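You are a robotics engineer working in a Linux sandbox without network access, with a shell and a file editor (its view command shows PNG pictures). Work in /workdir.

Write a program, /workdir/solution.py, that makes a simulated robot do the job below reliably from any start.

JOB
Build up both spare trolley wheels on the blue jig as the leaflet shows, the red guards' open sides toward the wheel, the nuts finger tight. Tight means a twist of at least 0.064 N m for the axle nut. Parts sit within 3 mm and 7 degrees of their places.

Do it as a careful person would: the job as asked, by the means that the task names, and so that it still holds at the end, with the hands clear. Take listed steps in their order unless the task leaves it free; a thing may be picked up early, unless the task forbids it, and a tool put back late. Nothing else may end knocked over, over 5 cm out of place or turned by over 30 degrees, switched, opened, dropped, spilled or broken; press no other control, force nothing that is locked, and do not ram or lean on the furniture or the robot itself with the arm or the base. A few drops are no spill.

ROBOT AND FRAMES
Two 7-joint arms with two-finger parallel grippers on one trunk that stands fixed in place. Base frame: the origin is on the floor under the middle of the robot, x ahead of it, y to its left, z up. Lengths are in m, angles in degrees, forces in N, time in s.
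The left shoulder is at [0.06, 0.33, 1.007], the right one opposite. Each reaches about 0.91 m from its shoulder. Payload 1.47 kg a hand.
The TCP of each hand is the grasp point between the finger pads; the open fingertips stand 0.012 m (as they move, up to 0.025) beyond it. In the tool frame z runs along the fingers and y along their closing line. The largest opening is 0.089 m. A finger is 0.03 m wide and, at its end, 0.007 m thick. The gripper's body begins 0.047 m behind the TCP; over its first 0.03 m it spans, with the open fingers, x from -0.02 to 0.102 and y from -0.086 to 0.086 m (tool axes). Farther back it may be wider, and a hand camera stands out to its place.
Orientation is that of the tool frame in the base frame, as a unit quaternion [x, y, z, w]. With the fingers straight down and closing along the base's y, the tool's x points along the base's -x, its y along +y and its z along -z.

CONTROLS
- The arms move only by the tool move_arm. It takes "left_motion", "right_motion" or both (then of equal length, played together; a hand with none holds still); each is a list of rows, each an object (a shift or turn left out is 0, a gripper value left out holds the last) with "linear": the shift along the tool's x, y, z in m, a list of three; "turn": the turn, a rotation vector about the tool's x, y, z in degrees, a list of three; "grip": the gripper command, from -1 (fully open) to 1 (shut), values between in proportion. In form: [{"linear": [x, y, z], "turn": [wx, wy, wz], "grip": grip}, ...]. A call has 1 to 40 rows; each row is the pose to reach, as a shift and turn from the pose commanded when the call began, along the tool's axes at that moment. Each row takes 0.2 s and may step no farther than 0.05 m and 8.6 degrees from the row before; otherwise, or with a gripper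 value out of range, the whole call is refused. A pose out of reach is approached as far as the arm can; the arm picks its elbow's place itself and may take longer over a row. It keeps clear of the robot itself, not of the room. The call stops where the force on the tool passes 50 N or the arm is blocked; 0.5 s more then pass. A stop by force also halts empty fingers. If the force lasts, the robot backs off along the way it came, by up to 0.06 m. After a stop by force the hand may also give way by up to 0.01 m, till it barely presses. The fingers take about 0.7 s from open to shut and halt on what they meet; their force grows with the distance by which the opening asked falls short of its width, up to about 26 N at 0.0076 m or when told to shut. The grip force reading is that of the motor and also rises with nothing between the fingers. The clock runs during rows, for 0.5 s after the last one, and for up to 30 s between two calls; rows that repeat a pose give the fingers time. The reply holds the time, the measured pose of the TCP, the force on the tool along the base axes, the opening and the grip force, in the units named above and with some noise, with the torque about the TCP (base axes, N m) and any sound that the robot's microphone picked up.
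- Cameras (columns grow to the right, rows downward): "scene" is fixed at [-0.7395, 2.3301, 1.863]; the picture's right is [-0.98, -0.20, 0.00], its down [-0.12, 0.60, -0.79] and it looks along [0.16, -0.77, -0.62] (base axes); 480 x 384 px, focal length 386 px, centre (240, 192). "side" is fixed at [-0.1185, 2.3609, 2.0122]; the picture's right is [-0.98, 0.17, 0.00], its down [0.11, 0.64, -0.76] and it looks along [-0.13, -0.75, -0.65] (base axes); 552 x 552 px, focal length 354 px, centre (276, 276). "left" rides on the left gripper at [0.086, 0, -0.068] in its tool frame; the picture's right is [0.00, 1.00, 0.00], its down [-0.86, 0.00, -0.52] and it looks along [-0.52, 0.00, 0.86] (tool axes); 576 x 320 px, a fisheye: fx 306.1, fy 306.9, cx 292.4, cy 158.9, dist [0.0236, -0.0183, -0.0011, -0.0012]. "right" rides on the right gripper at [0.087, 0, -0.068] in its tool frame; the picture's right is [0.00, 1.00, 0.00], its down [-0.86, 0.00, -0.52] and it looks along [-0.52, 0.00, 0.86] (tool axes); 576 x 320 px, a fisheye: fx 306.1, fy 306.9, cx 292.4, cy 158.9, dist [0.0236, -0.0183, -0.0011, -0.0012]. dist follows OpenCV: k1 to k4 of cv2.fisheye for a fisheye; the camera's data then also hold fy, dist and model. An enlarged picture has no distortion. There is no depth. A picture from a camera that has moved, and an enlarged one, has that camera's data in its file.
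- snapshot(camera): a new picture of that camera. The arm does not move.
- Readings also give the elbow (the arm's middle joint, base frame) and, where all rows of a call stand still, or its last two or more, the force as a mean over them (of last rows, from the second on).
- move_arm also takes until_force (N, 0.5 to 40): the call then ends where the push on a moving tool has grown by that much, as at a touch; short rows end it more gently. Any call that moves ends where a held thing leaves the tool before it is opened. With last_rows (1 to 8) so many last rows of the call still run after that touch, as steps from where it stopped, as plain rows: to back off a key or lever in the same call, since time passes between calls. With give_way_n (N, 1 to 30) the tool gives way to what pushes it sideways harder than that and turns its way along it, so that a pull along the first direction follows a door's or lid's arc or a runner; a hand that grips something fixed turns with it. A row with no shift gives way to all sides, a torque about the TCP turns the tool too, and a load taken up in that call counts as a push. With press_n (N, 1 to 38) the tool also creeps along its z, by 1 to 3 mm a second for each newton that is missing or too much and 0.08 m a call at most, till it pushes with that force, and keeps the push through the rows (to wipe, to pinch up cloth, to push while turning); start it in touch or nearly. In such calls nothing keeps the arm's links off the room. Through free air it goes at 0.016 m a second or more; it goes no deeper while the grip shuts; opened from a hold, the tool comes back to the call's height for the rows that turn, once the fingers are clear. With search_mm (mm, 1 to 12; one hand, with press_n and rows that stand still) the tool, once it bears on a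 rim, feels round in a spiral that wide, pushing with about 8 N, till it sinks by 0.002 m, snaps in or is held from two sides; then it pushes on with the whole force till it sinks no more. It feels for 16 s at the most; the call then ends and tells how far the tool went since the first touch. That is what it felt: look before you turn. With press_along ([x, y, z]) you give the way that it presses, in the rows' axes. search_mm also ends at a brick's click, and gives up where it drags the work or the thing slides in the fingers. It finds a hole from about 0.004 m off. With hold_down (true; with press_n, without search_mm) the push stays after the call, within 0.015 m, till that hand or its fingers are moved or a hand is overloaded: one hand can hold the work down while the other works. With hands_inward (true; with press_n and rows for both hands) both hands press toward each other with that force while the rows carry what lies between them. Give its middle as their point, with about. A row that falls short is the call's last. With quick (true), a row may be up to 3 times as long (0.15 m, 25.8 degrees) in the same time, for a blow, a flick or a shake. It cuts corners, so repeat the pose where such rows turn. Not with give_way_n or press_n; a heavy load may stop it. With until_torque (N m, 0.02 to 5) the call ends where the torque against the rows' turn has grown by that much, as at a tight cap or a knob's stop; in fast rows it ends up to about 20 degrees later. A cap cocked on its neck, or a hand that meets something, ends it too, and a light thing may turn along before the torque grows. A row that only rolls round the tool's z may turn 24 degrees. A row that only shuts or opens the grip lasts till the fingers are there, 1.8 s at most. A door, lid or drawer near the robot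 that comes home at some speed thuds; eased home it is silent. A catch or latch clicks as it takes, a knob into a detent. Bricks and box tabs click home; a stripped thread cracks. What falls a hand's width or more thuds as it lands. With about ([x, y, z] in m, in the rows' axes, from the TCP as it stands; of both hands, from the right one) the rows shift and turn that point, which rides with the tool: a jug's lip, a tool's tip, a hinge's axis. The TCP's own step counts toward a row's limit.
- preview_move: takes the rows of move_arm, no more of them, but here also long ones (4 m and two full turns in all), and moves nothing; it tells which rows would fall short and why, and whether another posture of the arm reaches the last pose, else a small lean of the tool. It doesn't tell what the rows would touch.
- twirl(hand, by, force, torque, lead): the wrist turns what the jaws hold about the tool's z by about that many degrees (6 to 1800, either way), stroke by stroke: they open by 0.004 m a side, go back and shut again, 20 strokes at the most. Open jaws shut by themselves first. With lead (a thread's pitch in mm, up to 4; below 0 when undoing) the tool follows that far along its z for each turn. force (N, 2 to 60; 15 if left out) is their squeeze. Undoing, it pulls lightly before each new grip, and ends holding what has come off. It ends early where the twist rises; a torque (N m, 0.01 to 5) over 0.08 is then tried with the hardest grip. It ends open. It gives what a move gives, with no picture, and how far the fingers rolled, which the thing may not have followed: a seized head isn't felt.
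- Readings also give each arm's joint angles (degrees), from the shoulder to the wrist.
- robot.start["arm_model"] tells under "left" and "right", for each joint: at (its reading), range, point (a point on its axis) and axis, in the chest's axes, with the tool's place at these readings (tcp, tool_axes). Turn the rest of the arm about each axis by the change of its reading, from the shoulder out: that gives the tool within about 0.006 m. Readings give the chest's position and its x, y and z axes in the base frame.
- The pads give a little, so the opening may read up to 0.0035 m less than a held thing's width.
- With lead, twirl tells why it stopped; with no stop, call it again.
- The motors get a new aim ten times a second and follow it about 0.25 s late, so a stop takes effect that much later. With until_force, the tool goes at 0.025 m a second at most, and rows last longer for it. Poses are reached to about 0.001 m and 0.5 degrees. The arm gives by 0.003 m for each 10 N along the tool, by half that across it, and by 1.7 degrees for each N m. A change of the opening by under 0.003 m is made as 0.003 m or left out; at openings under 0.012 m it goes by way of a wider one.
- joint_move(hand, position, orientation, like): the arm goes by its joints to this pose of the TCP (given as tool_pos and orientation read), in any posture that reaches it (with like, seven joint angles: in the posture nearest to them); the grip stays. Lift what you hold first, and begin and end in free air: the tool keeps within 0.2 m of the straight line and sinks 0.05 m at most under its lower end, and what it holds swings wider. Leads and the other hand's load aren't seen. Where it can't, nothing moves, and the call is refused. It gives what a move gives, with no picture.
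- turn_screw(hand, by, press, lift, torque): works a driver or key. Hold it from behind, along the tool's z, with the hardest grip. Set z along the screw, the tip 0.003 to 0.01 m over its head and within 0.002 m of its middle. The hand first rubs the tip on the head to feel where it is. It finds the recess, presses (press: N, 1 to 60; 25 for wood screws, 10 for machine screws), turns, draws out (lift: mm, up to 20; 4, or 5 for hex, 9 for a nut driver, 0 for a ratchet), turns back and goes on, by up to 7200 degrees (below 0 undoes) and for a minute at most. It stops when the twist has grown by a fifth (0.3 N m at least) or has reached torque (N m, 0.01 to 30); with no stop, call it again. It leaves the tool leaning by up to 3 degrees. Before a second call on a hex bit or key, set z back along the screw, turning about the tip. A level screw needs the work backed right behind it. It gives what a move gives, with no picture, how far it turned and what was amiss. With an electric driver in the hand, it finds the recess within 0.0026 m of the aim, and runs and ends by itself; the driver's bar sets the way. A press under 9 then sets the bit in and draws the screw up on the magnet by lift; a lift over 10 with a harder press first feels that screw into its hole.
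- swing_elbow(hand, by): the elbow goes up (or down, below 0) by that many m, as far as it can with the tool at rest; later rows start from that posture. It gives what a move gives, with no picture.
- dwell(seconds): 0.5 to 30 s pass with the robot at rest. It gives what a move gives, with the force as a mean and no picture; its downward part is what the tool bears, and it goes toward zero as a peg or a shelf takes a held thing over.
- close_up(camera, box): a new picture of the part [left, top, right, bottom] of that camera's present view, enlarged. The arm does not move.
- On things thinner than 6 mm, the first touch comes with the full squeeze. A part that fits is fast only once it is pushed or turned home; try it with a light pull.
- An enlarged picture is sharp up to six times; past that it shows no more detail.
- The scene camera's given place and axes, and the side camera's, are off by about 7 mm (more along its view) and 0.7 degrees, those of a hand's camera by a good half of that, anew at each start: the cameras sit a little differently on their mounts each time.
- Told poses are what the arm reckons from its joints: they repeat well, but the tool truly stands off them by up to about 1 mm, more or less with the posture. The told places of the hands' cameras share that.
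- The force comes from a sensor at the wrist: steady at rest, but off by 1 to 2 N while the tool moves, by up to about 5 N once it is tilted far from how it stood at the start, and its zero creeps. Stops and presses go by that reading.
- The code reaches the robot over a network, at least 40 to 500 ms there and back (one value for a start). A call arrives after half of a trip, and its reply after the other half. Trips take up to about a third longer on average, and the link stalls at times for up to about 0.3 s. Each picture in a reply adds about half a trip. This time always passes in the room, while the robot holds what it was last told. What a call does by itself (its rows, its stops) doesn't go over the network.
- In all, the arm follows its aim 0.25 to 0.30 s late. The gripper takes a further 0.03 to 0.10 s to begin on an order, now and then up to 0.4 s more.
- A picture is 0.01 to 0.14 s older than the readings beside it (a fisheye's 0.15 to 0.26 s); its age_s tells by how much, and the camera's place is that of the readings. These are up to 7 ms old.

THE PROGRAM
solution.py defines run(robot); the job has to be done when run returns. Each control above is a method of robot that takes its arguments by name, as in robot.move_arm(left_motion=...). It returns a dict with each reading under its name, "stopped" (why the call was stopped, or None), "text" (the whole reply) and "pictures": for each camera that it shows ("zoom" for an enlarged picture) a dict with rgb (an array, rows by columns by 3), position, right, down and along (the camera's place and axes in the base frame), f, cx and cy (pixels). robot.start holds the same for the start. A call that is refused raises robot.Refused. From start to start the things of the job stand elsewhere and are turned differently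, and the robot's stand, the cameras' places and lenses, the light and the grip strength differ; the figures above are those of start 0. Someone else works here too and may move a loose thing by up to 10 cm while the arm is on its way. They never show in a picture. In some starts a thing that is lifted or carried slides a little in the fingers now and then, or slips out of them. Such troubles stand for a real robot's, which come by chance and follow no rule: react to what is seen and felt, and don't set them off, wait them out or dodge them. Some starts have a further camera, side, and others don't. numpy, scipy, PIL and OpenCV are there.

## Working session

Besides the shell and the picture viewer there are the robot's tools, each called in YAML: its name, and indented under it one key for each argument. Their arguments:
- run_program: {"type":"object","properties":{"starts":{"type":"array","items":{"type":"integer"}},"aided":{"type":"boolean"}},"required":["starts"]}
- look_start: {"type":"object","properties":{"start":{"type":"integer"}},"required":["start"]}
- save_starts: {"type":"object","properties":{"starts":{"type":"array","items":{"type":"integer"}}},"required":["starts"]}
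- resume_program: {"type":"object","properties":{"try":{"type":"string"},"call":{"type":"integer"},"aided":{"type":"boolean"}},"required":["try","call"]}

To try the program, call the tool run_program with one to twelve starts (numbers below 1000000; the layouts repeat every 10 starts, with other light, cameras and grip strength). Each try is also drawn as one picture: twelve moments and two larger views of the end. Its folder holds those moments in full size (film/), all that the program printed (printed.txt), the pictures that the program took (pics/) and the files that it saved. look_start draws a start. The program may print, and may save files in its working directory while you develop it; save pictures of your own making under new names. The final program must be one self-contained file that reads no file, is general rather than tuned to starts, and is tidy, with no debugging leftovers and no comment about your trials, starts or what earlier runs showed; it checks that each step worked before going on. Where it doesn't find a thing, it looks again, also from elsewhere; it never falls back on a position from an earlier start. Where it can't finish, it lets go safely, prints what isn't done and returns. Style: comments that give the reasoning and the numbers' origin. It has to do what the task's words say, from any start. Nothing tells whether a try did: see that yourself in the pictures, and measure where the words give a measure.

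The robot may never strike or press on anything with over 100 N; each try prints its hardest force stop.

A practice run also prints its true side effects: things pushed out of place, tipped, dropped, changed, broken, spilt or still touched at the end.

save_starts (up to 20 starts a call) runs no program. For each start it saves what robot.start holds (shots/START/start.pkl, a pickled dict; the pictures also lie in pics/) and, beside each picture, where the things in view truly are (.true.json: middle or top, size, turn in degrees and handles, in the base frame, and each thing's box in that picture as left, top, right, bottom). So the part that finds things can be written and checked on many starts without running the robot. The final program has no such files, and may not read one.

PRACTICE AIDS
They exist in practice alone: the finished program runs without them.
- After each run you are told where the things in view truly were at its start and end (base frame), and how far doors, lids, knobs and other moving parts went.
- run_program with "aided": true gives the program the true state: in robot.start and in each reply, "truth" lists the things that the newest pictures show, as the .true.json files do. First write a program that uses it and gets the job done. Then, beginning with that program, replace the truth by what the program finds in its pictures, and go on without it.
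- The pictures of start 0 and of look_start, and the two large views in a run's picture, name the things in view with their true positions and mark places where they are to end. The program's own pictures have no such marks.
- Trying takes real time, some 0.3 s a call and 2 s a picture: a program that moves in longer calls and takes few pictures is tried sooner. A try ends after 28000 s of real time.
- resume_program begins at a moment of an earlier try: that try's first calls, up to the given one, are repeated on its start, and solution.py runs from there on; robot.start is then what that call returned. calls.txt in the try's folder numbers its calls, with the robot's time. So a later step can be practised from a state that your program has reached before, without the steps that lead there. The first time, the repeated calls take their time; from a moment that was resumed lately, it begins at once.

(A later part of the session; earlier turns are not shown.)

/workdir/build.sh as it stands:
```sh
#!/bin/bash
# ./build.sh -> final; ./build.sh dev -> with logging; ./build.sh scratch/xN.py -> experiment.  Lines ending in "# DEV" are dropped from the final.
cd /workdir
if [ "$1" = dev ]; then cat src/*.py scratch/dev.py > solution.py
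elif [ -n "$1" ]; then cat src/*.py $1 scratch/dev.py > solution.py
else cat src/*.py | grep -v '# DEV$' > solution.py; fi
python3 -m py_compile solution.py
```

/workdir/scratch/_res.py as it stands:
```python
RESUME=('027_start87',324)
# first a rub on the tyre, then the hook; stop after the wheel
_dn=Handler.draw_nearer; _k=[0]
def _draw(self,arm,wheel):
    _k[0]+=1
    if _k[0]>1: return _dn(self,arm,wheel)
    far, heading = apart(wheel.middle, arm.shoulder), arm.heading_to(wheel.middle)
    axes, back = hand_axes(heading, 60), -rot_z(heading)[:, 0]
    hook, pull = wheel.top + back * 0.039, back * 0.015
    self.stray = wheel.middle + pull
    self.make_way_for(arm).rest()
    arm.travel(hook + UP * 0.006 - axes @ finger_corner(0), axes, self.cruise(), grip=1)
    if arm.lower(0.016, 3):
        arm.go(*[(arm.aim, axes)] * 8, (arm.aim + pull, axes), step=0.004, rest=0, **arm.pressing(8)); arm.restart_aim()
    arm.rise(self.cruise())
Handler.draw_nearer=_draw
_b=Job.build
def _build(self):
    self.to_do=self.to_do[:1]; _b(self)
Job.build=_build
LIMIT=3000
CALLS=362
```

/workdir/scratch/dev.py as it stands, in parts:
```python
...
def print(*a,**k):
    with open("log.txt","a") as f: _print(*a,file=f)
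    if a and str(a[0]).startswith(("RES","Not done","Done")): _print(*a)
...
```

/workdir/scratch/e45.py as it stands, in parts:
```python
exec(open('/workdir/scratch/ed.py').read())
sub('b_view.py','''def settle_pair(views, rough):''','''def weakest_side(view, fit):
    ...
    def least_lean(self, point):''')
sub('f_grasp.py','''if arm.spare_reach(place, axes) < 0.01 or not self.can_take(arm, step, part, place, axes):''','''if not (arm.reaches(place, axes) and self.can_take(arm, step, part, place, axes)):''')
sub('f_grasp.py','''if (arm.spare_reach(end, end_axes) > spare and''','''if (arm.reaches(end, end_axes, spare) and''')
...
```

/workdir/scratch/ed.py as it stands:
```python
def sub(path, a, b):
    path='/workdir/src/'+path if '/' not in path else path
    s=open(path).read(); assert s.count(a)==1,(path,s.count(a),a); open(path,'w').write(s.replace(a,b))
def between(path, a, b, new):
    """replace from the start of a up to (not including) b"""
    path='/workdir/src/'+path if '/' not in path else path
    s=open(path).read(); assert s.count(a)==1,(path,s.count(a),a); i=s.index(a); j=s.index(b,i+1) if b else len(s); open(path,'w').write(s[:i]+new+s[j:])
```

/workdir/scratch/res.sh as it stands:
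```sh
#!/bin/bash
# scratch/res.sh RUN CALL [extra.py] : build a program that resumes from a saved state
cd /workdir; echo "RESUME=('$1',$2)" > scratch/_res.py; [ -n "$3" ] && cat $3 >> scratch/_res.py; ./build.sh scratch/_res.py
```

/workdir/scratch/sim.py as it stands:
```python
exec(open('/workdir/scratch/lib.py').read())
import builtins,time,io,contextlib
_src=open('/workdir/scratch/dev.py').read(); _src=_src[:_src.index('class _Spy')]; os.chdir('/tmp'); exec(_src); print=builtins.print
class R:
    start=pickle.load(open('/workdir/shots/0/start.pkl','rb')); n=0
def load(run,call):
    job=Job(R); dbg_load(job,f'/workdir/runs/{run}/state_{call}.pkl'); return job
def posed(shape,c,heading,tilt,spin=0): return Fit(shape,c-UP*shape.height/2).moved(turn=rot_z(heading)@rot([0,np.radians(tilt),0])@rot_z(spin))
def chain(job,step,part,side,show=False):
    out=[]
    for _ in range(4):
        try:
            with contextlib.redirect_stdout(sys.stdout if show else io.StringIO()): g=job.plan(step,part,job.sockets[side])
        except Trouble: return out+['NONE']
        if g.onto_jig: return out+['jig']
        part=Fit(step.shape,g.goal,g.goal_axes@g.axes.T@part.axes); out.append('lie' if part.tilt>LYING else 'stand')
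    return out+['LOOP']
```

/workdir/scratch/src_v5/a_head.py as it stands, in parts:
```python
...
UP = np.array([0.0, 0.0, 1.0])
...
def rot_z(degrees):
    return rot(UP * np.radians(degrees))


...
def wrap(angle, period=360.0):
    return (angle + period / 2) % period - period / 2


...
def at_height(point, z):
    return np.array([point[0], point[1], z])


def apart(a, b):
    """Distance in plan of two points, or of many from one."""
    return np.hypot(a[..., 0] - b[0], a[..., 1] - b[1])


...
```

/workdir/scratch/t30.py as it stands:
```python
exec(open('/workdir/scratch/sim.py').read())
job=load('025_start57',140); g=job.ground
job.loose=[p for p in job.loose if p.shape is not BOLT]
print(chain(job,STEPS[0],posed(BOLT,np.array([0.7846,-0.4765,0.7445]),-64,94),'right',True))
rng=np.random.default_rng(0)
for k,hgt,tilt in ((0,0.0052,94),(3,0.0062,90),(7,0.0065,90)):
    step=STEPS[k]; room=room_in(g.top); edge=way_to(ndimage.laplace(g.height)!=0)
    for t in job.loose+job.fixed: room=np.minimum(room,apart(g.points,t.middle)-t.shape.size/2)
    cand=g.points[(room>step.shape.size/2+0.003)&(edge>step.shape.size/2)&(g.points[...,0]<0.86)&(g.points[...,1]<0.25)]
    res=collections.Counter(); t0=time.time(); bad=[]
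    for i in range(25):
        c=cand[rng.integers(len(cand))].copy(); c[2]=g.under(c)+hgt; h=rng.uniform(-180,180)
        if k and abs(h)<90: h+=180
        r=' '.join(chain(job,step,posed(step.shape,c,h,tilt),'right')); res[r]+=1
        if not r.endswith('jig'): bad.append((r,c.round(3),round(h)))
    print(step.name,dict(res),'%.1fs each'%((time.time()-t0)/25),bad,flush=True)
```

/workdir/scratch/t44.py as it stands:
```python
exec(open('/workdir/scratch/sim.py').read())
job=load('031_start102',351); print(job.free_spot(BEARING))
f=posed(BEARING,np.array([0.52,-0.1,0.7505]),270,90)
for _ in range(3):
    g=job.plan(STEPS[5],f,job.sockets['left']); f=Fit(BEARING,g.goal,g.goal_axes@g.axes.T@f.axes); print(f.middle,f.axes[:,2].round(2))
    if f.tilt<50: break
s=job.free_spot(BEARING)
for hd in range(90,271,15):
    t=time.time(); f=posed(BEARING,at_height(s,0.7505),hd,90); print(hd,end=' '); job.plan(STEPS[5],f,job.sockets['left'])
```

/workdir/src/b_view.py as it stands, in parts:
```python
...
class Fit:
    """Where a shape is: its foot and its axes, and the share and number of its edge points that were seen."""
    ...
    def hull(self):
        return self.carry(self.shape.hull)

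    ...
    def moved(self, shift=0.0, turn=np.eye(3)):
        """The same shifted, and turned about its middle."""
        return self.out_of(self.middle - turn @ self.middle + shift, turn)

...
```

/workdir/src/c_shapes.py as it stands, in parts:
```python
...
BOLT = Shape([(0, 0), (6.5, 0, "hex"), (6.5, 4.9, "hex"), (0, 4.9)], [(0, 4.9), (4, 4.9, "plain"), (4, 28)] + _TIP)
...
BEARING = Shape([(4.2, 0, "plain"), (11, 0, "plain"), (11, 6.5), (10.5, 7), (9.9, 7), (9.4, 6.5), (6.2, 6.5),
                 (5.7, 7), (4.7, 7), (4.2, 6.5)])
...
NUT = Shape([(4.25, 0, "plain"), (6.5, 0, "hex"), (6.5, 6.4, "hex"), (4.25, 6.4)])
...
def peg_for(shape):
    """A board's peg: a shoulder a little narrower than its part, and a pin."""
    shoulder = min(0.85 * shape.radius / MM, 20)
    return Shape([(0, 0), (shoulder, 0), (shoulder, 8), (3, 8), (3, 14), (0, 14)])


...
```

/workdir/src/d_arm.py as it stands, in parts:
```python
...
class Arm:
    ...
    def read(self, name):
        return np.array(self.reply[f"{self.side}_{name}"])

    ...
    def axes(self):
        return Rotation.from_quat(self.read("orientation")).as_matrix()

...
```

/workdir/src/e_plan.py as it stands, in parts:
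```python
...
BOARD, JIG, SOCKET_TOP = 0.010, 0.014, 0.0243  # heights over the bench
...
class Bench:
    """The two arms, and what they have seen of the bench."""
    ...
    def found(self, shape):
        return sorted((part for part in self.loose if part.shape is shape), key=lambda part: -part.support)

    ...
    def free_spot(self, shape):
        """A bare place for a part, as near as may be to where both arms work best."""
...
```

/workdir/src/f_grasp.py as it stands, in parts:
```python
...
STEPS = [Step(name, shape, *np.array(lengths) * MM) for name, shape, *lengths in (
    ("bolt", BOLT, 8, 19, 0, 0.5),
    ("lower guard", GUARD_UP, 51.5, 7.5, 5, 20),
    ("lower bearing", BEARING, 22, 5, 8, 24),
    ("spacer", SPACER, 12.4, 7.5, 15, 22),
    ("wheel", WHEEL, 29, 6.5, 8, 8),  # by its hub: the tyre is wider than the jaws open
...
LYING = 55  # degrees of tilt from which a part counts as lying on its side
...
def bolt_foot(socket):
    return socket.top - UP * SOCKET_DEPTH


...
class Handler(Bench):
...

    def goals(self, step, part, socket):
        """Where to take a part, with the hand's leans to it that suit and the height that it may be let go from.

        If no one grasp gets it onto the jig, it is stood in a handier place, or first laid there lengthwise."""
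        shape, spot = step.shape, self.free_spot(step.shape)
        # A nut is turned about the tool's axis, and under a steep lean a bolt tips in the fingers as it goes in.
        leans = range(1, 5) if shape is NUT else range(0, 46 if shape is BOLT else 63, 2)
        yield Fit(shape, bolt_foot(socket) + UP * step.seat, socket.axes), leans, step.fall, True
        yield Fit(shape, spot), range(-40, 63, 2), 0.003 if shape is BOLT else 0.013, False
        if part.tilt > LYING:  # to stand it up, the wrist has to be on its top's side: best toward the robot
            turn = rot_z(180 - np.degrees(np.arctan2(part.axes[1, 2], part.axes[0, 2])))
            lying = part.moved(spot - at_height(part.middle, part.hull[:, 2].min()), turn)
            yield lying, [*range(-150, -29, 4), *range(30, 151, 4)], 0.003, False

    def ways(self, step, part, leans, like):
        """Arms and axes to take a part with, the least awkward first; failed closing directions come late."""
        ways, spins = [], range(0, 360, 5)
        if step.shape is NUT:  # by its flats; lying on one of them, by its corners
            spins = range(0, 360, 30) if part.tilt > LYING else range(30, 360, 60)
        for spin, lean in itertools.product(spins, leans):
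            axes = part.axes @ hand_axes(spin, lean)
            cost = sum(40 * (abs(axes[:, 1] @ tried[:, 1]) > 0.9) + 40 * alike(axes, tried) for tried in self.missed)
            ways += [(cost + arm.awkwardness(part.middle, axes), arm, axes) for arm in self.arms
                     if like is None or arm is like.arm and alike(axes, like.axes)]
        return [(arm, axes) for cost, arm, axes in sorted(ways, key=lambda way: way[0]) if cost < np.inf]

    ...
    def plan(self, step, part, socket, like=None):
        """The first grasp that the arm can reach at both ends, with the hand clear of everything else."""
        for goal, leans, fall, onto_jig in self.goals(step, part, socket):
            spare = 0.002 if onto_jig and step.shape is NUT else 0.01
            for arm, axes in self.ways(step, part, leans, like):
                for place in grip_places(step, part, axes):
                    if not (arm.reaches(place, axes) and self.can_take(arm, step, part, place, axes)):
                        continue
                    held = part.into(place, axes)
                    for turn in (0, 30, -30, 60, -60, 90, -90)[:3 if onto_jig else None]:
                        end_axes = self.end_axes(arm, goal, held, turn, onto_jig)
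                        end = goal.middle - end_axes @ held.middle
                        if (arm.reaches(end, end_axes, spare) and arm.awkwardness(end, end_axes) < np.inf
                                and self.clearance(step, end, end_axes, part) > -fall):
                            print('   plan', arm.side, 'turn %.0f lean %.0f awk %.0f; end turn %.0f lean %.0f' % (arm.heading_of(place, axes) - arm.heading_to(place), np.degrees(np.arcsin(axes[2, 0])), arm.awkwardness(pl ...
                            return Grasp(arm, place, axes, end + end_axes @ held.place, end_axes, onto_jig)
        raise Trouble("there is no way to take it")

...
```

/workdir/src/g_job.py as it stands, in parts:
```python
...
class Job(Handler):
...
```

```bash
cd /workdir; cat > scratch/e46.py <<'E'
exec(open('/workdir/scratch/ed.py').read())
between('f_grasp.py','''    def goals(self''','''    def ways(self''','''    def goals(self, step, part, socket):
        """Where to take a part: the hand's leans and turns that suit, and the height that it may be let go from.

        If no one grasp gets it onto the jig, it is stood in a handier place, or first laid there lengthwise."""
        shape, spot, turns = step.shape, self.free_spot(step.shape), (0, 30, -30, 60, -60, 90, -90)
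        # A nut is turned about the tool's axis, and under a steep lean a bolt tips in the fingers as it goes in.
        leans = range(1, 5) if shape is NUT else range(0, 46 if shape is BOLT else 63, 2)
        yield Fit(shape, bolt_foot(socket) + UP * step.seat, socket.axes), leans, turns[:3], step.fall, True
        yield Fit(shape, spot), range(-40, 63, 2), turns, 0.003 if shape is BOLT else 0.013, False
        if part.tilt > LYING:  # to stand it up, the wrist has to be on its top's side: best toward the robot
            swing = wrap(180 - np.degrees(np.arctan2(part.axes[1, 2], part.axes[0, 2])))
            lying = part.moved(spot - at_height(part.middle, part.hull[:, 2].min()), rot_z(swing))
            better = [turn for turn in turns if abs(turn) < abs(swing) - 20 or apart(part.middle, spot) > 0.03]
            yield lying, [*range(-150, -29, 4), *range(30, 151, 4)], better, 0.003, False

''')
sub('f_grasp.py','for goal, leans, fall, onto_jig in self.goals','for goal, leans, turns, fall, onto_jig in self.goals')
sub('f_grasp.py','for turn in (0, 30, -30, 60, -60, 90, -90)[:3 if onto_jig else None]:','for turn in turns:')
E
python3 scratch/e46.py; (timeout 550 python3 scratch/t44.py | head -6 > /tmp/a.txt &  timeout 550 python3 scratch/t30.py > /tmp/b.txt; wait); cat /tmp/a.txt /tmp/b.txt
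```

```text
[ 0.56       -0.12        0.73935054]
   plan left turn -46 lean 0 awk 5; end turn -47 lean 0 lie [-18.6   0.   20.2]
[ 0.56       -0.12        0.75035054] [-0. -1.  0.]
   plan right turn -111 lean 0 awk 27; end turn -142 lean 0 lie [-18.6   0.   20.2]
[ 0.56       -0.12        0.75035054] [-0.5  -0.87  0.  ]
   plan right turn 38 lean 56 awk 60; end turn 58 lean -34 stand [-7.9  0.  26.7]
   plan right turn -53 lean 28 awk 33; end turn -143 lean 28 lie [-30.  -0.  12.]
   plan right turn 38 lean 54 awk 58; end turn -58 lean -40 stand [ 7.   0.  43.4]
   plan right turn 0 lean -0 awk 0; end turn 14 lean -0 jig [-0.   0.  48.2]
['lie', 'stand', 'jig']
bolt {'NONE': 3, 'stand jig': 16, 'lie stand jig': 6} 0.7s each [('NONE', array([0.828, 0.17 , 0.745]), -83), ('NONE', array([ 0.83 , -0.074,  0.745]), 83), ('NONE', array([0.818, 0.194, 0.745]), 67)]
spacer {'stand jig': 12, 'NONE': 3, 'jig': 7, 'lie stand jig': 3} 0.7s each [('NONE', array([ 0.702, -0.364,  0.756]), 206), ('NONE', array([ 0.73 , -0.344,  0.756]), 141), ('NONE', array([0.83 , 0.106, 0.746]), -97)]
nut {'lie stand jig': 7, 'NONE': 8, 'stand jig': 10} 0.4s each [('NONE', array([0.652, 0.05 , 0.747]), 178), ('NONE', array([0.844, 0.232, 0.747]), 93), ('NONE', array([0.644, 0.222, 0.757]), 191), ('NONE', array([0.84 , 0.07 , 0.747]), 262), ('NONE', array([0.81 , 0.026, 0.747]), -96), ('NONE', array([0.802, 0.086, 0.747]), 96), ('NONE', array([0.704, 0.072, 0.747]), 155), ('NONE', array([ 0.69 , -0.372,  0.757]), 259)]
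```

```bash
cd /workdir; grep -n "src" scratch/lib.py; sed 's#/workdir/src/#/workdir/scratch/src_v5/#' scratch/lib.py > /tmp/lib5.py; sed 's#/workdir/scratch/lib.py#/tmp/lib5.py#' scratch/sim.py > /tmp/sim5.py; sed 's#/workdir/scratch/sim.py#/tmp/sim5.py#' scratch/t30.py > /tmp/t30.py; cat > scratch/t45.py <<'E'
exec(open('/workdir/scratch/sim.py').read())
for run in ('031_start107','027_start97','027_start87'):
    n=sorted(int(f.split('_')[-1][:-4]) for f in glob.glob(f'/workdir/runs/{run}/state_*.pkl'))[1]
    job=load(run,n); job.loose=[p for p in job.loose if p.shape is not BOLT]; s=job.free_spot(BOLT); print(run,s)
    print(chain(job,STEPS[0],posed(BOLT,np.array([0.7846,-0.4765,0.7445]),-64,94),'right',True))
    for hd in (234,238,242): print(chain(job,STEPS[0],posed(BOLT,at_height(s,0.7445),hd,94),'right',True))
E
sed 's#/workdir/scratch/sim.py#/tmp/sim5.py#' scratch/t45.py > /tmp/t45.py; (python3 /tmp/t30.py > /tmp/a.txt & python3 scratch/t45.py > /tmp/b.txt; python3 /tmp/t45.py > /tmp/c.txt; wait); cut -c1-250 /tmp/a.txt; echo NEW; grep -v "jig \[" /tmp/b.txt; echo OLD; grep -v "jig \[" /tmp/c.txt
```

```text
3:for _f in sorted(glob.glob(_d+'/../src/*.py')): exec(compile(open(_f).read(),_f,'exec'))
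   plan right turn -53 lean 28 awk 33; end turn -143 lean 28 lie [-30.  -0.  12.]
   plan right turn 38 lean 54 awk 58; end turn -58 lean -40 stand [ 7.   0.  43.4]
   plan right turn 0 lean -0 awk 0; end turn 14 lean -0 jig [-0.   0.  48.2]
['lie', 'stand', 'jig']
bolt {'NONE': 3, 'stand jig': 16, 'lie stand jig': 6} 0.7s each [('NONE', array([0.828, 0.17 , 0.745]), -83), ('NONE', array([ 0.83 , -0.074,  0.745]), 83), ('NONE', array([0.818, 0.194, 0.745]), 67)]
spacer {'stand jig': 12, 'NONE': 3, 'jig': 7, 'lie stand jig': 3} 0.7s each [('NONE', array([ 0.702, -0.364,  0.756]), 206), ('NONE', array([ 0.73 , -0.344,  0.756]), 141), ('NONE', array([0.83 , 0.106, 0.746]), -97)]
nut {'lie stand jig': 7, 'NONE': 8, 'stand jig': 10} 0.4s each [('NONE', array([0.652, 0.05 , 0.747]), 178), ('NONE', array([0.844, 0.232, 0.747]), 93), ('NONE', array([0.644, 0.222, 0.757]), 191), ('NONE', array([0.84 , 0.07 , 0.747]), 262), ('NONE'
NEW
031_start107 [ 0.56       -0.12        0.73996738]
   plan right turn -53 lean 28 awk 33; end turn -143 lean 28 lie [-30.  -0.  12.]
   plan right turn 38 lean 54 awk 58; end turn -58 lean -40 stand [ 7.   0.  43.4]
['lie', 'stand', 'jig']
   plan right turn 32 lean 54 awk 57; end turn -87 lean -40 stand [-0.1  0.  38.1]
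['stand', 'jig']
   plan right turn 36 lean 54 awk 58; end turn -87 lean -40 stand [-0.1  0.  38.1]
['stand', 'jig']
   plan right turn 40 lean 54 awk 58; end turn -87 lean -40 stand [-0.1 -0.  38.1]
['stand', 'jig']
027_start97 [ 0.56       -0.12        0.74012795]
   plan right turn -53 lean 28 awk 33; end turn -143 lean 28 lie [-30.  -0.  12.]
   plan right turn 38 lean 54 awk 58; end turn -58 lean -40 stand [ 7.   0.  43.4]
['lie', 'stand', 'jig']
   plan right turn 32 lean 54 awk 57; end turn -87 lean -40 stand [-0.1  0.  38.1]
['stand', 'jig']
   plan right turn 36 lean 54 awk 58; end turn -87 lean -40 stand [-0.1  0.  38.1]
['stand', 'jig']
   plan right turn 40 lean 54 awk 58; end turn -87 lean -40 stand [-0.1 -0.  38.1]
['stand', 'jig']
027_start87 [ 0.56       -0.12        0.73985136]
   plan right turn -53 lean 28 awk 33; end turn -143 lean 28 lie [-30.  -0.  12.]
   plan right turn 38 lean 54 awk 58; end turn -58 lean -40 stand [ 7.   0.  43.4]
['lie', 'stand', 'jig']
   plan right turn 32 lean 54 awk 57; end turn -58 lean -40 stand [ 5.4  0.  44.6]
['stand', 'jig']
   plan right turn 36 lean 54 awk 58; end turn -58 lean -40 stand [ 5.4  0.  44.6]
['stand', 'jig']
   plan right turn 40 lean 54 awk 58; end turn -58 lean -40 stand [ 5.4  0.  44.6]
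['stand', 'jig']
OLD
031_start107 [ 0.56       -0.12        0.73996738]
   plan right turn -53 lean 28 awk 33; end turn -143 lean 28 lie [-30.  -0.  12.]
   plan right turn 38 lean 54 awk 58; end turn -58 lean -40 stand [ 7.   0.  43.4]
['lie', 'stand', 'jig']
   plan right turn 32 lean 54 awk 57; end turn -87 lean -40 stand [-0.1  0.  38.1]
['stand', 'jig']
   plan right turn 36 lean 54 awk 58; end turn -87 lean -40 stand [-0.1  0.  38.1]
['stand', 'jig']
   plan right turn 40 lean 54 awk 58; end turn -87 lean -40 stand [-0.1 -0.  38.1]
['stand', 'jig']
027_start97 [ 0.56       -0.12        0.74012795]
   plan right turn -53 lean 28 awk 33; end turn -143 lean 28 lie [-30.  -0.  12.]
   plan right turn 38 lean 54 awk 58; end turn -58 lean -40 stand [ 7.   0.  43.4]
['lie', 'stand', 'jig']
   plan right turn 32 lean 54 awk 57; end turn -87 lean -40 stand [-0.1  0.  38.1]
['stand', 'jig']
   plan right turn 36 lean 54 awk 58; end turn -87 lean -40 stand [-0.1  0.  38.1]
['stand', 'jig']
   plan right turn 40 lean 54 awk 58; end turn -87 lean -40 stand [-0.1 -0.  38.1]
['stand', 'jig']
027_start87 [ 0.56       -0.12        0.73985136]
   plan right turn -53 lean 28 awk 33; end turn -143 lean 28 lie [-30.  -0.  12.]
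   plan right turn 38 lean 54 awk 58; end turn -58 lean -40 stand [ 7.   0.  43.4]
['lie', 'stand', 'jig']
   plan right turn 32 lean 54 awk 57; end turn -58 lean -40 stand [ 5.4  0.  44.6]
['stand', 'jig']
   plan right turn 36 lean 54 awk 58; end turn -58 lean -40 stand [ 5.4  0.  44.6]
['stand', 'jig']
   plan right turn 40 lean 54 awk 58; end turn -58 lean -40 stand [ 5.4  0.  44.6]
['stand', 'jig']
```

```bash
cd /workdir; head -3 scratch/lib.py; sed "s#_d+'/../src/\*.py'#'/workdir/scratch/src_v5/*.py'#" scratch/lib.py > /tmp/lib5.py; grep -n src_v5 /tmp/lib5.py | cut -c1-80; (python3 /tmp/t30.py > /tmp/a.txt & python3 /tmp/t45.py > /tmp/c.txt; wait); cut -c1-130 /tmp/a.txt; echo OLD; grep "plan.*stand" /tmp/c.txt
```

```text
import glob,os,pickle,sys
_d='/workdir/scratch'
for _f in sorted(glob.glob(_d+'/../src/*.py')): exec(compile(open(_f).read(),_f,'exec'))
3:for _f in sorted(glob.glob('/workdir/scratch/src_v5/*.py')): exec(compile(open
   plan right turn -53 lean 28 awk 33; end turn -143 lean 28 lie [-30.  -0.  12.]
   plan right turn 38 lean 54 awk 58; end turn -58 lean -40 stand [ 7.   0.  43.4]
   plan right turn 0 lean 0 awk 0; end turn 14 lean 0 jig [ 0.   0.  48.2]
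['lie', 'stand', 'jig']
bolt {'NONE': 3, 'stand jig': 16, 'lie stand jig': 6} 0.7s each [('NONE', array([0.828, 0.17 , 0.745]), -83), ('NONE', array([ 0.8
spacer {'stand jig': 12, 'NONE': 3, 'jig': 7, 'lie stand jig': 3} 0.7s each [('NONE', array([ 0.702, -0.364,  0.756]), 206), ('NON
nut {'lie stand jig': 7, 'NONE': 8, 'stand jig': 10} 0.4s each [('NONE', array([0.652, 0.05 , 0.747]), 178), ('NONE', array([0.844
OLD
   plan right turn 38 lean 54 awk 58; end turn -58 lean -40 stand [ 7.   0.  43.4]
   plan right turn 32 lean 54 awk 57; end turn -87 lean -40 stand [-0.1  0.  38.1]
   plan right turn 36 lean 54 awk 58; end turn -87 lean -40 stand [-0.1  0.  38.1]
   plan right turn 40 lean 54 awk 58; end turn -87 lean -40 stand [-0.1 -0.  38.1]
   plan right turn 38 lean 54 awk 58; end turn -58 lean -40 stand [ 7.   0.  43.4]
   plan right turn 32 lean 54 awk 57; end turn -87 lean -40 stand [-0.1  0.  38.1]
   plan right turn 36 lean 54 awk 58; end turn -87 lean -40 stand [-0.1  0.  38.1]
   plan right turn 40 lean 54 awk 58; end turn -87 lean -40 stand [-0.1 -0.  38.1]
   plan right turn 38 lean 54 awk 58; end turn -58 lean -40 stand [ 7.   0.  43.4]
   plan right turn 32 lean 54 awk 57; end turn -58 lean -40 stand [ 5.4  0.  44.6]
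   plan right turn 36 lean 54 awk 58; end turn -58 lean -40 stand [ 5.4  0.  44.6]
   plan right turn 40 lean 54 awk 58; end turn -58 lean -40 stand [ 5.4  0.  44.6]
```

```bash
cd /workdir; cat > scratch/x46.py <<'E'
# after the drop in 031_start102: straight to the wide hunt; stop after this one step
_b=Job.build
def _build(self):
    gone=min(self.found(BEARING),key=lambda p:apart(p.middle,np.array([0.641,-0.259]))); self.loose.remove(gone)
    self.fixed.append(Fit(peg_for(BEARING),at_height(gone.place,self.ground.level+BOARD)))
    self.lost[BEARING]=np.array([0.61,-0.24,0.74]); self.right.at_rest=False; self.left.at_rest=True
    f=self.found; self.found=lambda shape:[p for p in f(shape) if p.support==1.0]
    self.search=lambda shapes,near,enough: enough()
    self.to_do=self.to_do[:1]; _b(self)
Job.build=_build
LIMIT=4200
_load=dbg_load if 'dbg_load' in globals() else None
E
sed -i '$d' scratch/x46.py; scratch/res.sh 031_start102 351 scratch/x46.py; rm -rf scratch/src_v6; cp -r src scratch/src_v6
```

```text
(no output)
```

resume_program:
  try: "031_start102"
  call: 364
  aided: true

```text
start 102: the program crashed; ended at 951 s after 3 calls; force stops 0; side effects: none; picture: runs/032_start102/film.png
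truly, at the start (base frame, m): axle bolt middle [0.572, -0.383, 0.761], turned 110.0 degrees; thread guard middle [0.615, 0.279, 0.762], turned -29.0 degrees; thread guard middle [0.69, 0.237, 0.756], turned -29.0 degrees; ball bearing middle [0.648, -0.203, 0.761], turned -7.0 degrees; ball bearing middle [0.641, -0.259, 0.761], turned -7.0 degrees; spare wheel middle [0.831, -0.054, 0.752], turned 171.0 degrees; axle bolt middle [0.699, -0.436, 0.761], turned 153.0 degrees; thread guard middle [0.573, 0.204, 0.762], turned -29.0 degrees; thread guard middle [0.649, 0.162, 0.756], turned -29.0 degrees; ball bearing middle [0.635, -0.314, 0.761], turned -7.0 degrees; ball bearing middle [0.628, -0.37, 0.761], turned -7.0 degrees; brass spacer middle [0.699, -0.266, 0.763], turned -7.0 degrees; spare wheel middle [0.915, 0.18, 0.752], turned -32.0 degrees; axle nut middle [0.692, -0.321, 0.761], turned -7.0 degrees; axle nut middle [0.686, -0.377, 0.761], turned -7.0 degrees; axle parts board middle [0.695, -0.293, 0.751], turned -97.0 degrees
truly, at the end (base frame, m): axle bolt middle [0.685, 0.03, 0.781], turned 150.0 degrees; thread guard middle [0.685, 0.03, 0.769], turned -50.0 degrees; thread guard middle [0.69, 0.237, 0.756], turned -29.0 degrees; ball bearing middle [0.511, -0.431, 0.751], turned 66.0 degrees; brass spacer middle [0.685, -0.1, 0.78], turned 128.0 degrees; spare wheel middle [0.685, 0.03, 0.78], turned -179.0 degrees; axle bolt middle [0.685, -0.1, 0.781], turned -150.0 degrees; thread guard middle [0.685, -0.1, 0.769], turned -54.0 degrees; thread guard middle [0.649, 0.162, 0.756], turned -29.0 degrees; ball bearing middle [0.628, -0.37, 0.761], turned -7.0 degrees; brass spacer middle [0.685, 0.03, 0.78], turned 29.0 degrees; spare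 wheel middle [0.685, -0.1, 0.78], turned -56.0 degrees; axle nut middle [0.692, -0.321, 0.761], turned -7.0 degrees; axle nut middle [0.686, -0.377, 0.761], turned -7.0 degrees; axle parts board middle [0.695, -0.293, 0.751], turned -97.0 degrees; wheel jig middle [0.685, -0.035, 0.752], turned -90.0 degrees
Traceback (most recent call last):
  File "solution.py", line 1871, in run
    try: _run(_Spy(robot))
         ~~~~^^^^^^^^^^^^^
  File "solution.py", line 1768, in run
    job.build()
    ~~~~~~~~~^^
  File "solution.py", line 1786, in _build
    self.to_do=self.to_do[:1]; _b(self)
                               ~~^^^^^^
  File "solution.py", line 1743, in build
    dbg_save(self)  # DEV
    ~~~~~~~~^^^^^^
  File "solution.py", line 1836, in dbg_save
    with gzip.open('state_%d.pkl'%job.robot.n,'wb',1) as f: _P(f).dump(st)
                                                            ~~~~~~~~~~^^^^
AttributeError: Can't get local object '_build.<locals>.<lambda>'
```

```bash
cd /workdir; grep -c . runs/032_start102/log.txt; grep "fit hunt\|RES\|STEP\|plan\|truth.*bearing" runs/032_start102/log.txt | cut -c1-150 | head -50; tail -70 runs/032_start102/log.txt | grep -v "fit tile\|truth" | cut -c1-170
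```

```text
1
resumed ['stopped', 'text', 't']
```

```bash
cd /workdir; cat > scratch/x46.py <<'E'
# after the drop in 031_start102: straight to the wide hunt; stop after this one step
_b=Job.build; _f=Bench.found
def _build(self):
    gone=min(self.found(BEARING),key=lambda p:apart(p.middle,np.array([0.641,-0.259]))); self.loose.remove(gone)
    self.fixed.append(Fit(peg_for(BEARING),at_height(gone.place,self.ground.level+BOARD)))
    self.lost[BEARING]=np.array([0.61,-0.24,0.74]); self.right.at_rest=False; self.left.at_rest=True
    Bench.found=lambda s,shape:[p for p in _f(s,shape) if p.support==1.0]
    Bench.search=lambda s,shapes,near,enough: enough()
    self.to_do=self.to_do[:1]; _b(self)
Job.build=_build
LIMIT=4200
E
scratch/res.sh 031_start102 351 scratch/x46.py
```

```text
(no output)
```

resume_program:
  try: "031_start102"
  call: 364
  aided: true

```text
start 102: the program ran to its end; ended at 1511 s after 167 calls; force stops 0; side effects: none; picture: runs/033_start102/film.png
truly, at the start (base frame, m): axle bolt middle [0.572, -0.383, 0.761], turned 110.0 degrees; thread guard middle [0.615, 0.279, 0.762], turned -29.0 degrees; thread guard middle [0.69, 0.237, 0.756], turned -29.0 degrees; ball bearing middle [0.648, -0.203, 0.761], turned -7.0 degrees; ball bearing middle [0.641, -0.259, 0.761], turned -7.0 degrees; spare wheel middle [0.831, -0.054, 0.752], turned 171.0 degrees; axle bolt middle [0.699, -0.436, 0.761], turned 153.0 degrees; thread guard middle [0.573, 0.204, 0.762], turned -29.0 degrees; thread guard middle [0.649, 0.162, 0.756], turned -29.0 degrees; ball bearing middle [0.635, -0.314, 0.761], turned -7.0 degrees; ball bearing middle [0.628, -0.37, 0.761], turned -7.0 degrees; brass spacer middle [0.699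, -0.266, 0.763], turned -7.0 degrees; spare wheel middle [0.915, 0.18, 0.752], turned -32.0 degrees; axle nut middle [0.692, -0.321, 0.761], turned -7.0 degrees; axle nut middle [0.686, -0.377, 0.761], turned -7.0 degrees; axle parts board middle [0.695, -0.293, 0.751], turned -97.0 degrees
truly, at the end (base frame, m): axle bolt middle [0.685, 0.03, 0.781], turned 150.0 degrees; thread guard middle [0.69, 0.237, 0.756], turned -29.0 degrees; ball bearing middle [0.685, 0.03, 0.788], turned 59.0 degrees; brass spacer middle [0.685, -0.1, 0.78], turned 123.0 degrees; spare wheel middle [0.685, 0.03, 0.78], turned -179.0 degrees; axle bolt middle [0.685, -0.1, 0.781], turned -150.0 degrees; thread guard middle [0.649, 0.162, 0.756], turned -29.0 degrees; ball bearing middle [0.628, -0.37, 0.761], turned -7.0 degrees; brass spacer middle [0.685, 0.03, 0.78], turned 29.0 degrees; spare wheel middle [0.685, -0.1, 0.78], turned -57.0 degrees; axle nut middle [0.692, -0.321, 0.761], turned -7.0 degrees; axle nut middle [0.686, -0.377, 0.761], turned -7.0 degrees; guard board middle [0.632, 0.22, 0.752], turned -119.0 degrees; axle parts board middle [0.695, -0.293, 0.751], turned -97.0 degrees; pink box inner wall middle [0.675, 0.472, 0.741], turned to 0.0 degrees (shut 90.0, open 0.0); pink box left front ear middle [0.564, 0.526, 0.741], turned to -0.0 degrees (shut 90.0, open 0.0)
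truly, parts that move: pink box inner wall turns from 90 (shut) to 0 (open) degrees: 0 at the start, 0 to 0 on the way, 0 at the end; pink box left front ear turns from 90 (shut) to 0 (open) degrees: -0 at the start, -0 to -0 on the way, -0 at the end
RES LEANT 487 ['the right forearm leant on something, up to 41 N', 'hardest press of base, trunk or arm so far: 36 N', 'stops so far: 1', 'stopped in row 11 (right hand): the arm was blocked; the commanded pose is now the measured one']
RES trouble upper bearing left the right arm met something 487
RES tuck 2 490
Done: both wheels are built up and their nuts are tight.
```

```bash
cd /workdir; d=$(ls -d runs/03[3-9]_start102 | tail -1); echo $d; grep "fit hunt\|RES\|STEP\|plan\|truth.*bearing" $d/log.txt | cut -c1-150 | head -50; tail -70 $d/log.txt | grep -v "fit tile\|truth" | cut -c1-170
```

```text
runs/033_start102
STEP upper bearing left
      truth ball bearing [ 0.511 -0.431  0.751] tilt 90 yaw 66.0
      truth ball bearing [ 0.628 -0.37   0.761] tilt 0 yaw -7.0
   fit hunt BEARING [ 512.5  -223.26  792.57] yaw 1.1 tilt 88.1 sup 0.17 d007
      truth ball bearing [ 0.685 -0.1    0.771] tilt 0 yaw 6.0
   fit hunt BEARING [ 492.88 -247.76  749.42] yaw -179.9 tilt 108.2 sup 0.09 d024
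   fit hunt BEARING [ 498.21 -179.27  764.15] yaw 179.5 tilt 108.2 sup 0.35 d035
   fit hunt BEARING [ 707.57 -101.68  783.48] yaw -175.0 tilt 95.1 sup 0.28 d040
   fit hunt BEARING [ 506.9  -429.4   752.95] yaw 66.5 tilt 90.2 sup 0.50 d049
   plan right turn -12 lean -0 awk 9; end turn -24 lean -0 lie [18.6 -0.  20.2]
      truth ball bearing [ 0.511 -0.43   0.765] tilt 90 yaw 66.0
      truth ball bearing [ 0.56  -0.12   0.771] tilt 90 yaw 91.0
      truth ball bearing [ 0.56  -0.12   0.751] tilt 90 yaw 91.0
STEP upper bearing left
   fit hunt BEARING [ 563.17 -120.42  751.51] yaw -108.6 tilt 92.3 sup 0.53 d052
   plan right turn -26 lean 58 awk 65; end turn 58 lean -34 stand [-7.8  0.  26.8]
      truth ball bearing [ 0.56  -0.12   0.765] tilt 90 yaw 90.0
      truth ball bearing [ 0.56  -0.115  0.786] tilt 46 yaw 67.0
RES LEANT 487 ['the right forearm leant on something, up to 41 N', 'hardest press of base, trunk or arm so far: 36 N', 'stops so far: 1', 'stopped in 
RES trouble upper bearing left the right arm met something 487
      truth ball bearing [ 0.56  -0.115  0.8  ] tilt 46 yaw 67.0
RES tuck 2 490
      truth ball bearing [ 0.561 -0.117  0.766] tilt 3 yaw 42.0
      truth ball bearing [ 0.561 -0.118  0.763] tilt 3 yaw 42.0
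      truth ball bearing [ 0.568 -0.12   0.743] tilt 0 yaw 44.0
STEP upper bearing left
   plan left turn 0 lean 0 awk 1; end turn 0 lean 0 jig [ 0.  -0.  27.7]
   plan left turn -0 lean 0 awk 1; end turn 0 lean 0 jig [-0.   0.  27.7]
      truth ball bearing [ 0.568 -0.121  0.744] tilt 0 yaw 44.0
      truth ball bearing [ 0.568 -0.121  0.757] tilt 0 yaw 44.0
      truth ball bearing [0.625 0.059 0.814] tilt 0 yaw 60.0
      truth ball bearing [0.685 0.03  0.771] tilt 0 yaw 19.0
      truth ball bearing [0.685 0.03  0.809] tilt 0 yaw 60.0
      truth ball bearing [0.685 0.03  0.794] tilt 0 yaw 60.0
      truth ball bearing [0.685 0.03  0.788] tilt 0 yaw 59.0
RES LEANT 487 ['the right forearm leant on something, up to 41 N', 'hardest press of base, trunk or arm so far: 36 N', 'stops so far: 1', 'stopped in row 11 (right hand):
#487 t1446 move_arm right  [0.5627, -0.1123, 0.8121] F [2.0, 2.7, -0.2] op 0.0216 g 27.9 J [-26  30  48 122 -40  28  11] E-0.372 the right forearm leant on something, up 
RES trouble upper bearing left the right arm met something 487
#488 t1447 move_arm right {'until_force': 15} [0.5626, -0.1124, 0.8259] F [1.9, 2.3, -0.4] op 0.0216 g 27.5 J [-28  29  51 122 -38  29  10] E-0.372 hardest press of base,
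#489 t1448 joint_move right  [0.5629, -0.1125, 0.8261] F [2.1, 2.8, -0.3] op 0.0216 g 28.3 J [-17  24  40 123 -25  26   1] E-0.344 hardest press of base, trunk or arm so 
#490 t1450 joint_move right  [0.5631, -0.1121, 0.826] F [2.2, 2.5, 0.4] op 0.0216 g 28.2 J [ -8  21  30 124 -17  24  -5] E-0.324 hardest press of base, trunk or arm so fa
RES tuck 2 490
#491 t1453 move_arm right  [0.5814, -0.1085, 0.7808] F [1.3, 5.1, 3.1] op 0.0216 g 27.4 J [ 16  68  18  44 -15 104   6] E-0.235 hardest press of base, trunk or arm so far
#492 t1454 move_arm right {'until_force': 4} [0.5812, -0.1094, 0.7781] F [2.8, 4.7, 1.2] op 0.0216 g 27.5 J [ 16  68  18  44 -15 104   6] E-0.235 hardest press of base, t
#493 t1456 move_arm right  [0.5812, -0.1103, 0.7787] F [2.3, 5.1, 2.2] op 0.0316 g 0.1 J [ 16  68  18  44 -15 104   6] E-0.236 hardest press of base, trunk or arm so far:
#494 t1458 move_arm right  [0.5804, -0.1111, 0.8496] F [2.5, 2.8, -0.3] op 0.0316 g 0.2 J [ 17  66  18  35 -14 114   5] E-0.230 hardest press of base, trunk or arm so far
#495 t1459 move_arm right  [0.5805, -0.1114, 0.8759] F [2.1, 2.8, -0.2] op 0.0316 g 0.1 J [ 20  69  13  25 -11 121   3] E-0.220 right hand out of reach, approached as far
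STEP upper bearing left
   plan left turn 0 lean 0 awk 1; end turn 0 lean 0 jig [ 0.  -0.  27.7]
#496 t1462 move_arm right  [0.5597, -0.3303, 1.0192] F [1.8, 2.8, -0.4] op 0.0316 g 0.0 J [ -2   4   2 103   0  73   0] E-0.331 hardest press of base, trunk or arm so far
#497 t1463 joint_move right  [0.56, -0.3297, 1.0202] F [2.1, 2.7, 0.3] op 0.0316 g 0.1 J [ 12   4 -13 103   1  73  -1] E-0.326 hardest press of base, trunk or arm so far:
#498 t1468 move_arm left  [0.5347, -0.0946, 0.8109] F [-0.1, -0.3, -0.4] op 0.0308 g 0.1 J [ 26  44  22  82 -19  57  11] E0.208 hardest press of base, trunk or arm so far
   fit first BEARING [ 566.84 -120.32  740.44] yaw 13.2 tilt 0.5 sup 0.72 d053
#500 t1473 move_arm left  [0.5672, -0.1198, 0.7844] F [0.1, -0.2, -0.4] op 0.0308 g 0.0 J [ 29  55  20  67 -20  61  10] E0.182 hardest press of base, trunk or arm so far:
   fit second BEARING [ 567.05 -120.4   740.22] yaw 13.2 tilt 0.5 sup 0.67 d054
   fit both BEARING [ 566.71 -120.12  739.67] yaw 13.2 tilt 0.5 sup 0.69 
   plan left turn -0 lean 0 awk 1; end turn 0 lean 0 jig [-0.   0.  27.7]
#502 t1479 move_arm left  [0.5662, -0.12, 0.776] F [-0.1, 0.1, 0.0] op 0.0308 g 0.1 J [ 30  56  20  67 -20  60  10] E0.181 hardest press of base, trunk or arm so far: 36 
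#503 t1480 move_arm left {'until_force': 6} [0.5664, -0.1199, 0.7666] F [0.0, 0.0, 0.1] op 0.0308 g 0.1 J [ 30  57  20  66 -20  60  10] E0.180 hardest press of base, trun
#504 t1482 move_arm left  [0.5664, -0.12, 0.767] F [0.0, 0.0, 0.3] op 0.0219 g 28.1 J [ 29  57  20  66 -20  60  10] E0.180 hardest press of base, trunk or arm so far: 36 
#505 t1483 move_arm left {'until_force': 15} [0.5663, -0.1196, 0.7811] F [-0.2, -0.2, -0.5] op 0.0219 g 27.5 J [ 29  56  20  66 -20  61   9] E0.182 hardest press of base,
#506 t1489 move_arm left  [0.6235, 0.0598, 0.8372] F [-0.1, -0.2, -0.3] op 0.0219 g 27.9 J [ 10  39  20  85 -15  58   8] E0.272 hardest press of base, trunk or arm so far
   fit axis BOLT_END [683.43  29.89 759.54] yaw -0.0 tilt 0.0 sup 0.78 d055
   fit held BEARING [623.65  59.   810.27] yaw 29.2 tilt 0.1 sup 0.66 d056
   slid [ 0.17  0.6  -0.39] [-0.1 -0.3 -0. ]
#509 t1493 move_arm left  [0.6836, 0.0308, 0.8327] F [-0.3, -0.2, -0.1] op 0.0219 g 27.5 J [ 16  56  18  57 -16  70   6] E0.239 hardest press of base, trunk or arm so far
   off [ 0.34  0.15 46.31]
#510 t1496 move_arm left {'until_force': 6} [0.6831, 0.0309, 0.8173] F [0.1, -0.5, -0.4] op 0.0219 g 28.1 J [ 16  57  18  58 -16  68   7] E0.239 hardest press of base, tr
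   off [-0.18  0.2  30.92] to go 0.1
   off [-0.18  0.2  30.92] to go 0.1
   off [-0.18  0.2  30.92] to go 0.1
#511 t1498 move_arm left  [0.6831, 0.0309, 0.8173] F [0.1, -0.2, -0.2] op 0.0316 g 0.0 J [ 16  57  18  58 -16  68   7] E0.239 hardest press of base, trunk or arm so far: 
#512 t1499 move_arm left  [0.683, 0.0309, 0.849] F [-0.1, -0.2, -0.2] op 0.0316 g 0.2 J [ 16  55  18  56 -15  71   6] E0.239 hardest press of base, trunk or arm so far: 3
#513 t1501 move_arm left  [0.6835, 0.0306, 0.8501] F [0.1, -0.4, -0.1] op 0.0887 g 0.1 J [ 15  51  18  63 -15  65   7] E0.247 hardest press of base, trunk or arm so far: 
#515 t1503 move_arm left  [0.6316, 0.0548, 0.8491] F [-0.2, -0.5, -0.1] op 0.0887 g 0.1 J [ 11  38  20  86 -14  55   8] E0.272 hardest press of base, trunk or arm so far:
   fit seat BOLT_END [684.01  30.32 759.95] yaw -0.0 tilt 0.3 sup 0.67 d057
   fit seat BOLT_END [683.82  30.15 759.35] yaw -0.0 tilt 0.6 sup 0.80 d058
   seat BOLT_END [-0.01  0.34 -0.18] 0.26 [0.67, 0.8]
   fit seat BEARING [683.48  30.28 784.7 ] yaw 29.6 tilt 0.2 sup 0.71 d059
   fit seat BEARING [683.14  30.1  784.56] yaw 29.6 tilt 0.0 sup 0.85 d060
   seat BEARING [-0.28  0.36 -0.22] 0.28 [0.71, 0.85]
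Done: both wheels are built up and their nuts are tight.
#517 t1510 move_arm left  [0.5598, 0.3296, 1.0194] F [0.0, -0.4, -0.5] op 0.0887 g 0.1 J [-10   4  11 104  -1  72   1] E0.333 hardest press of base, trunk or arm so far: 
#518 t1511 joint_move left  [0.5592, 0.3302, 1.0194] F [-0.2, -0.2, -0.2] op 0.0887 g 0.0 J [-10   4  11 103  -1  72   1] E0.333 hardest press of base, trunk or arm so fa
```

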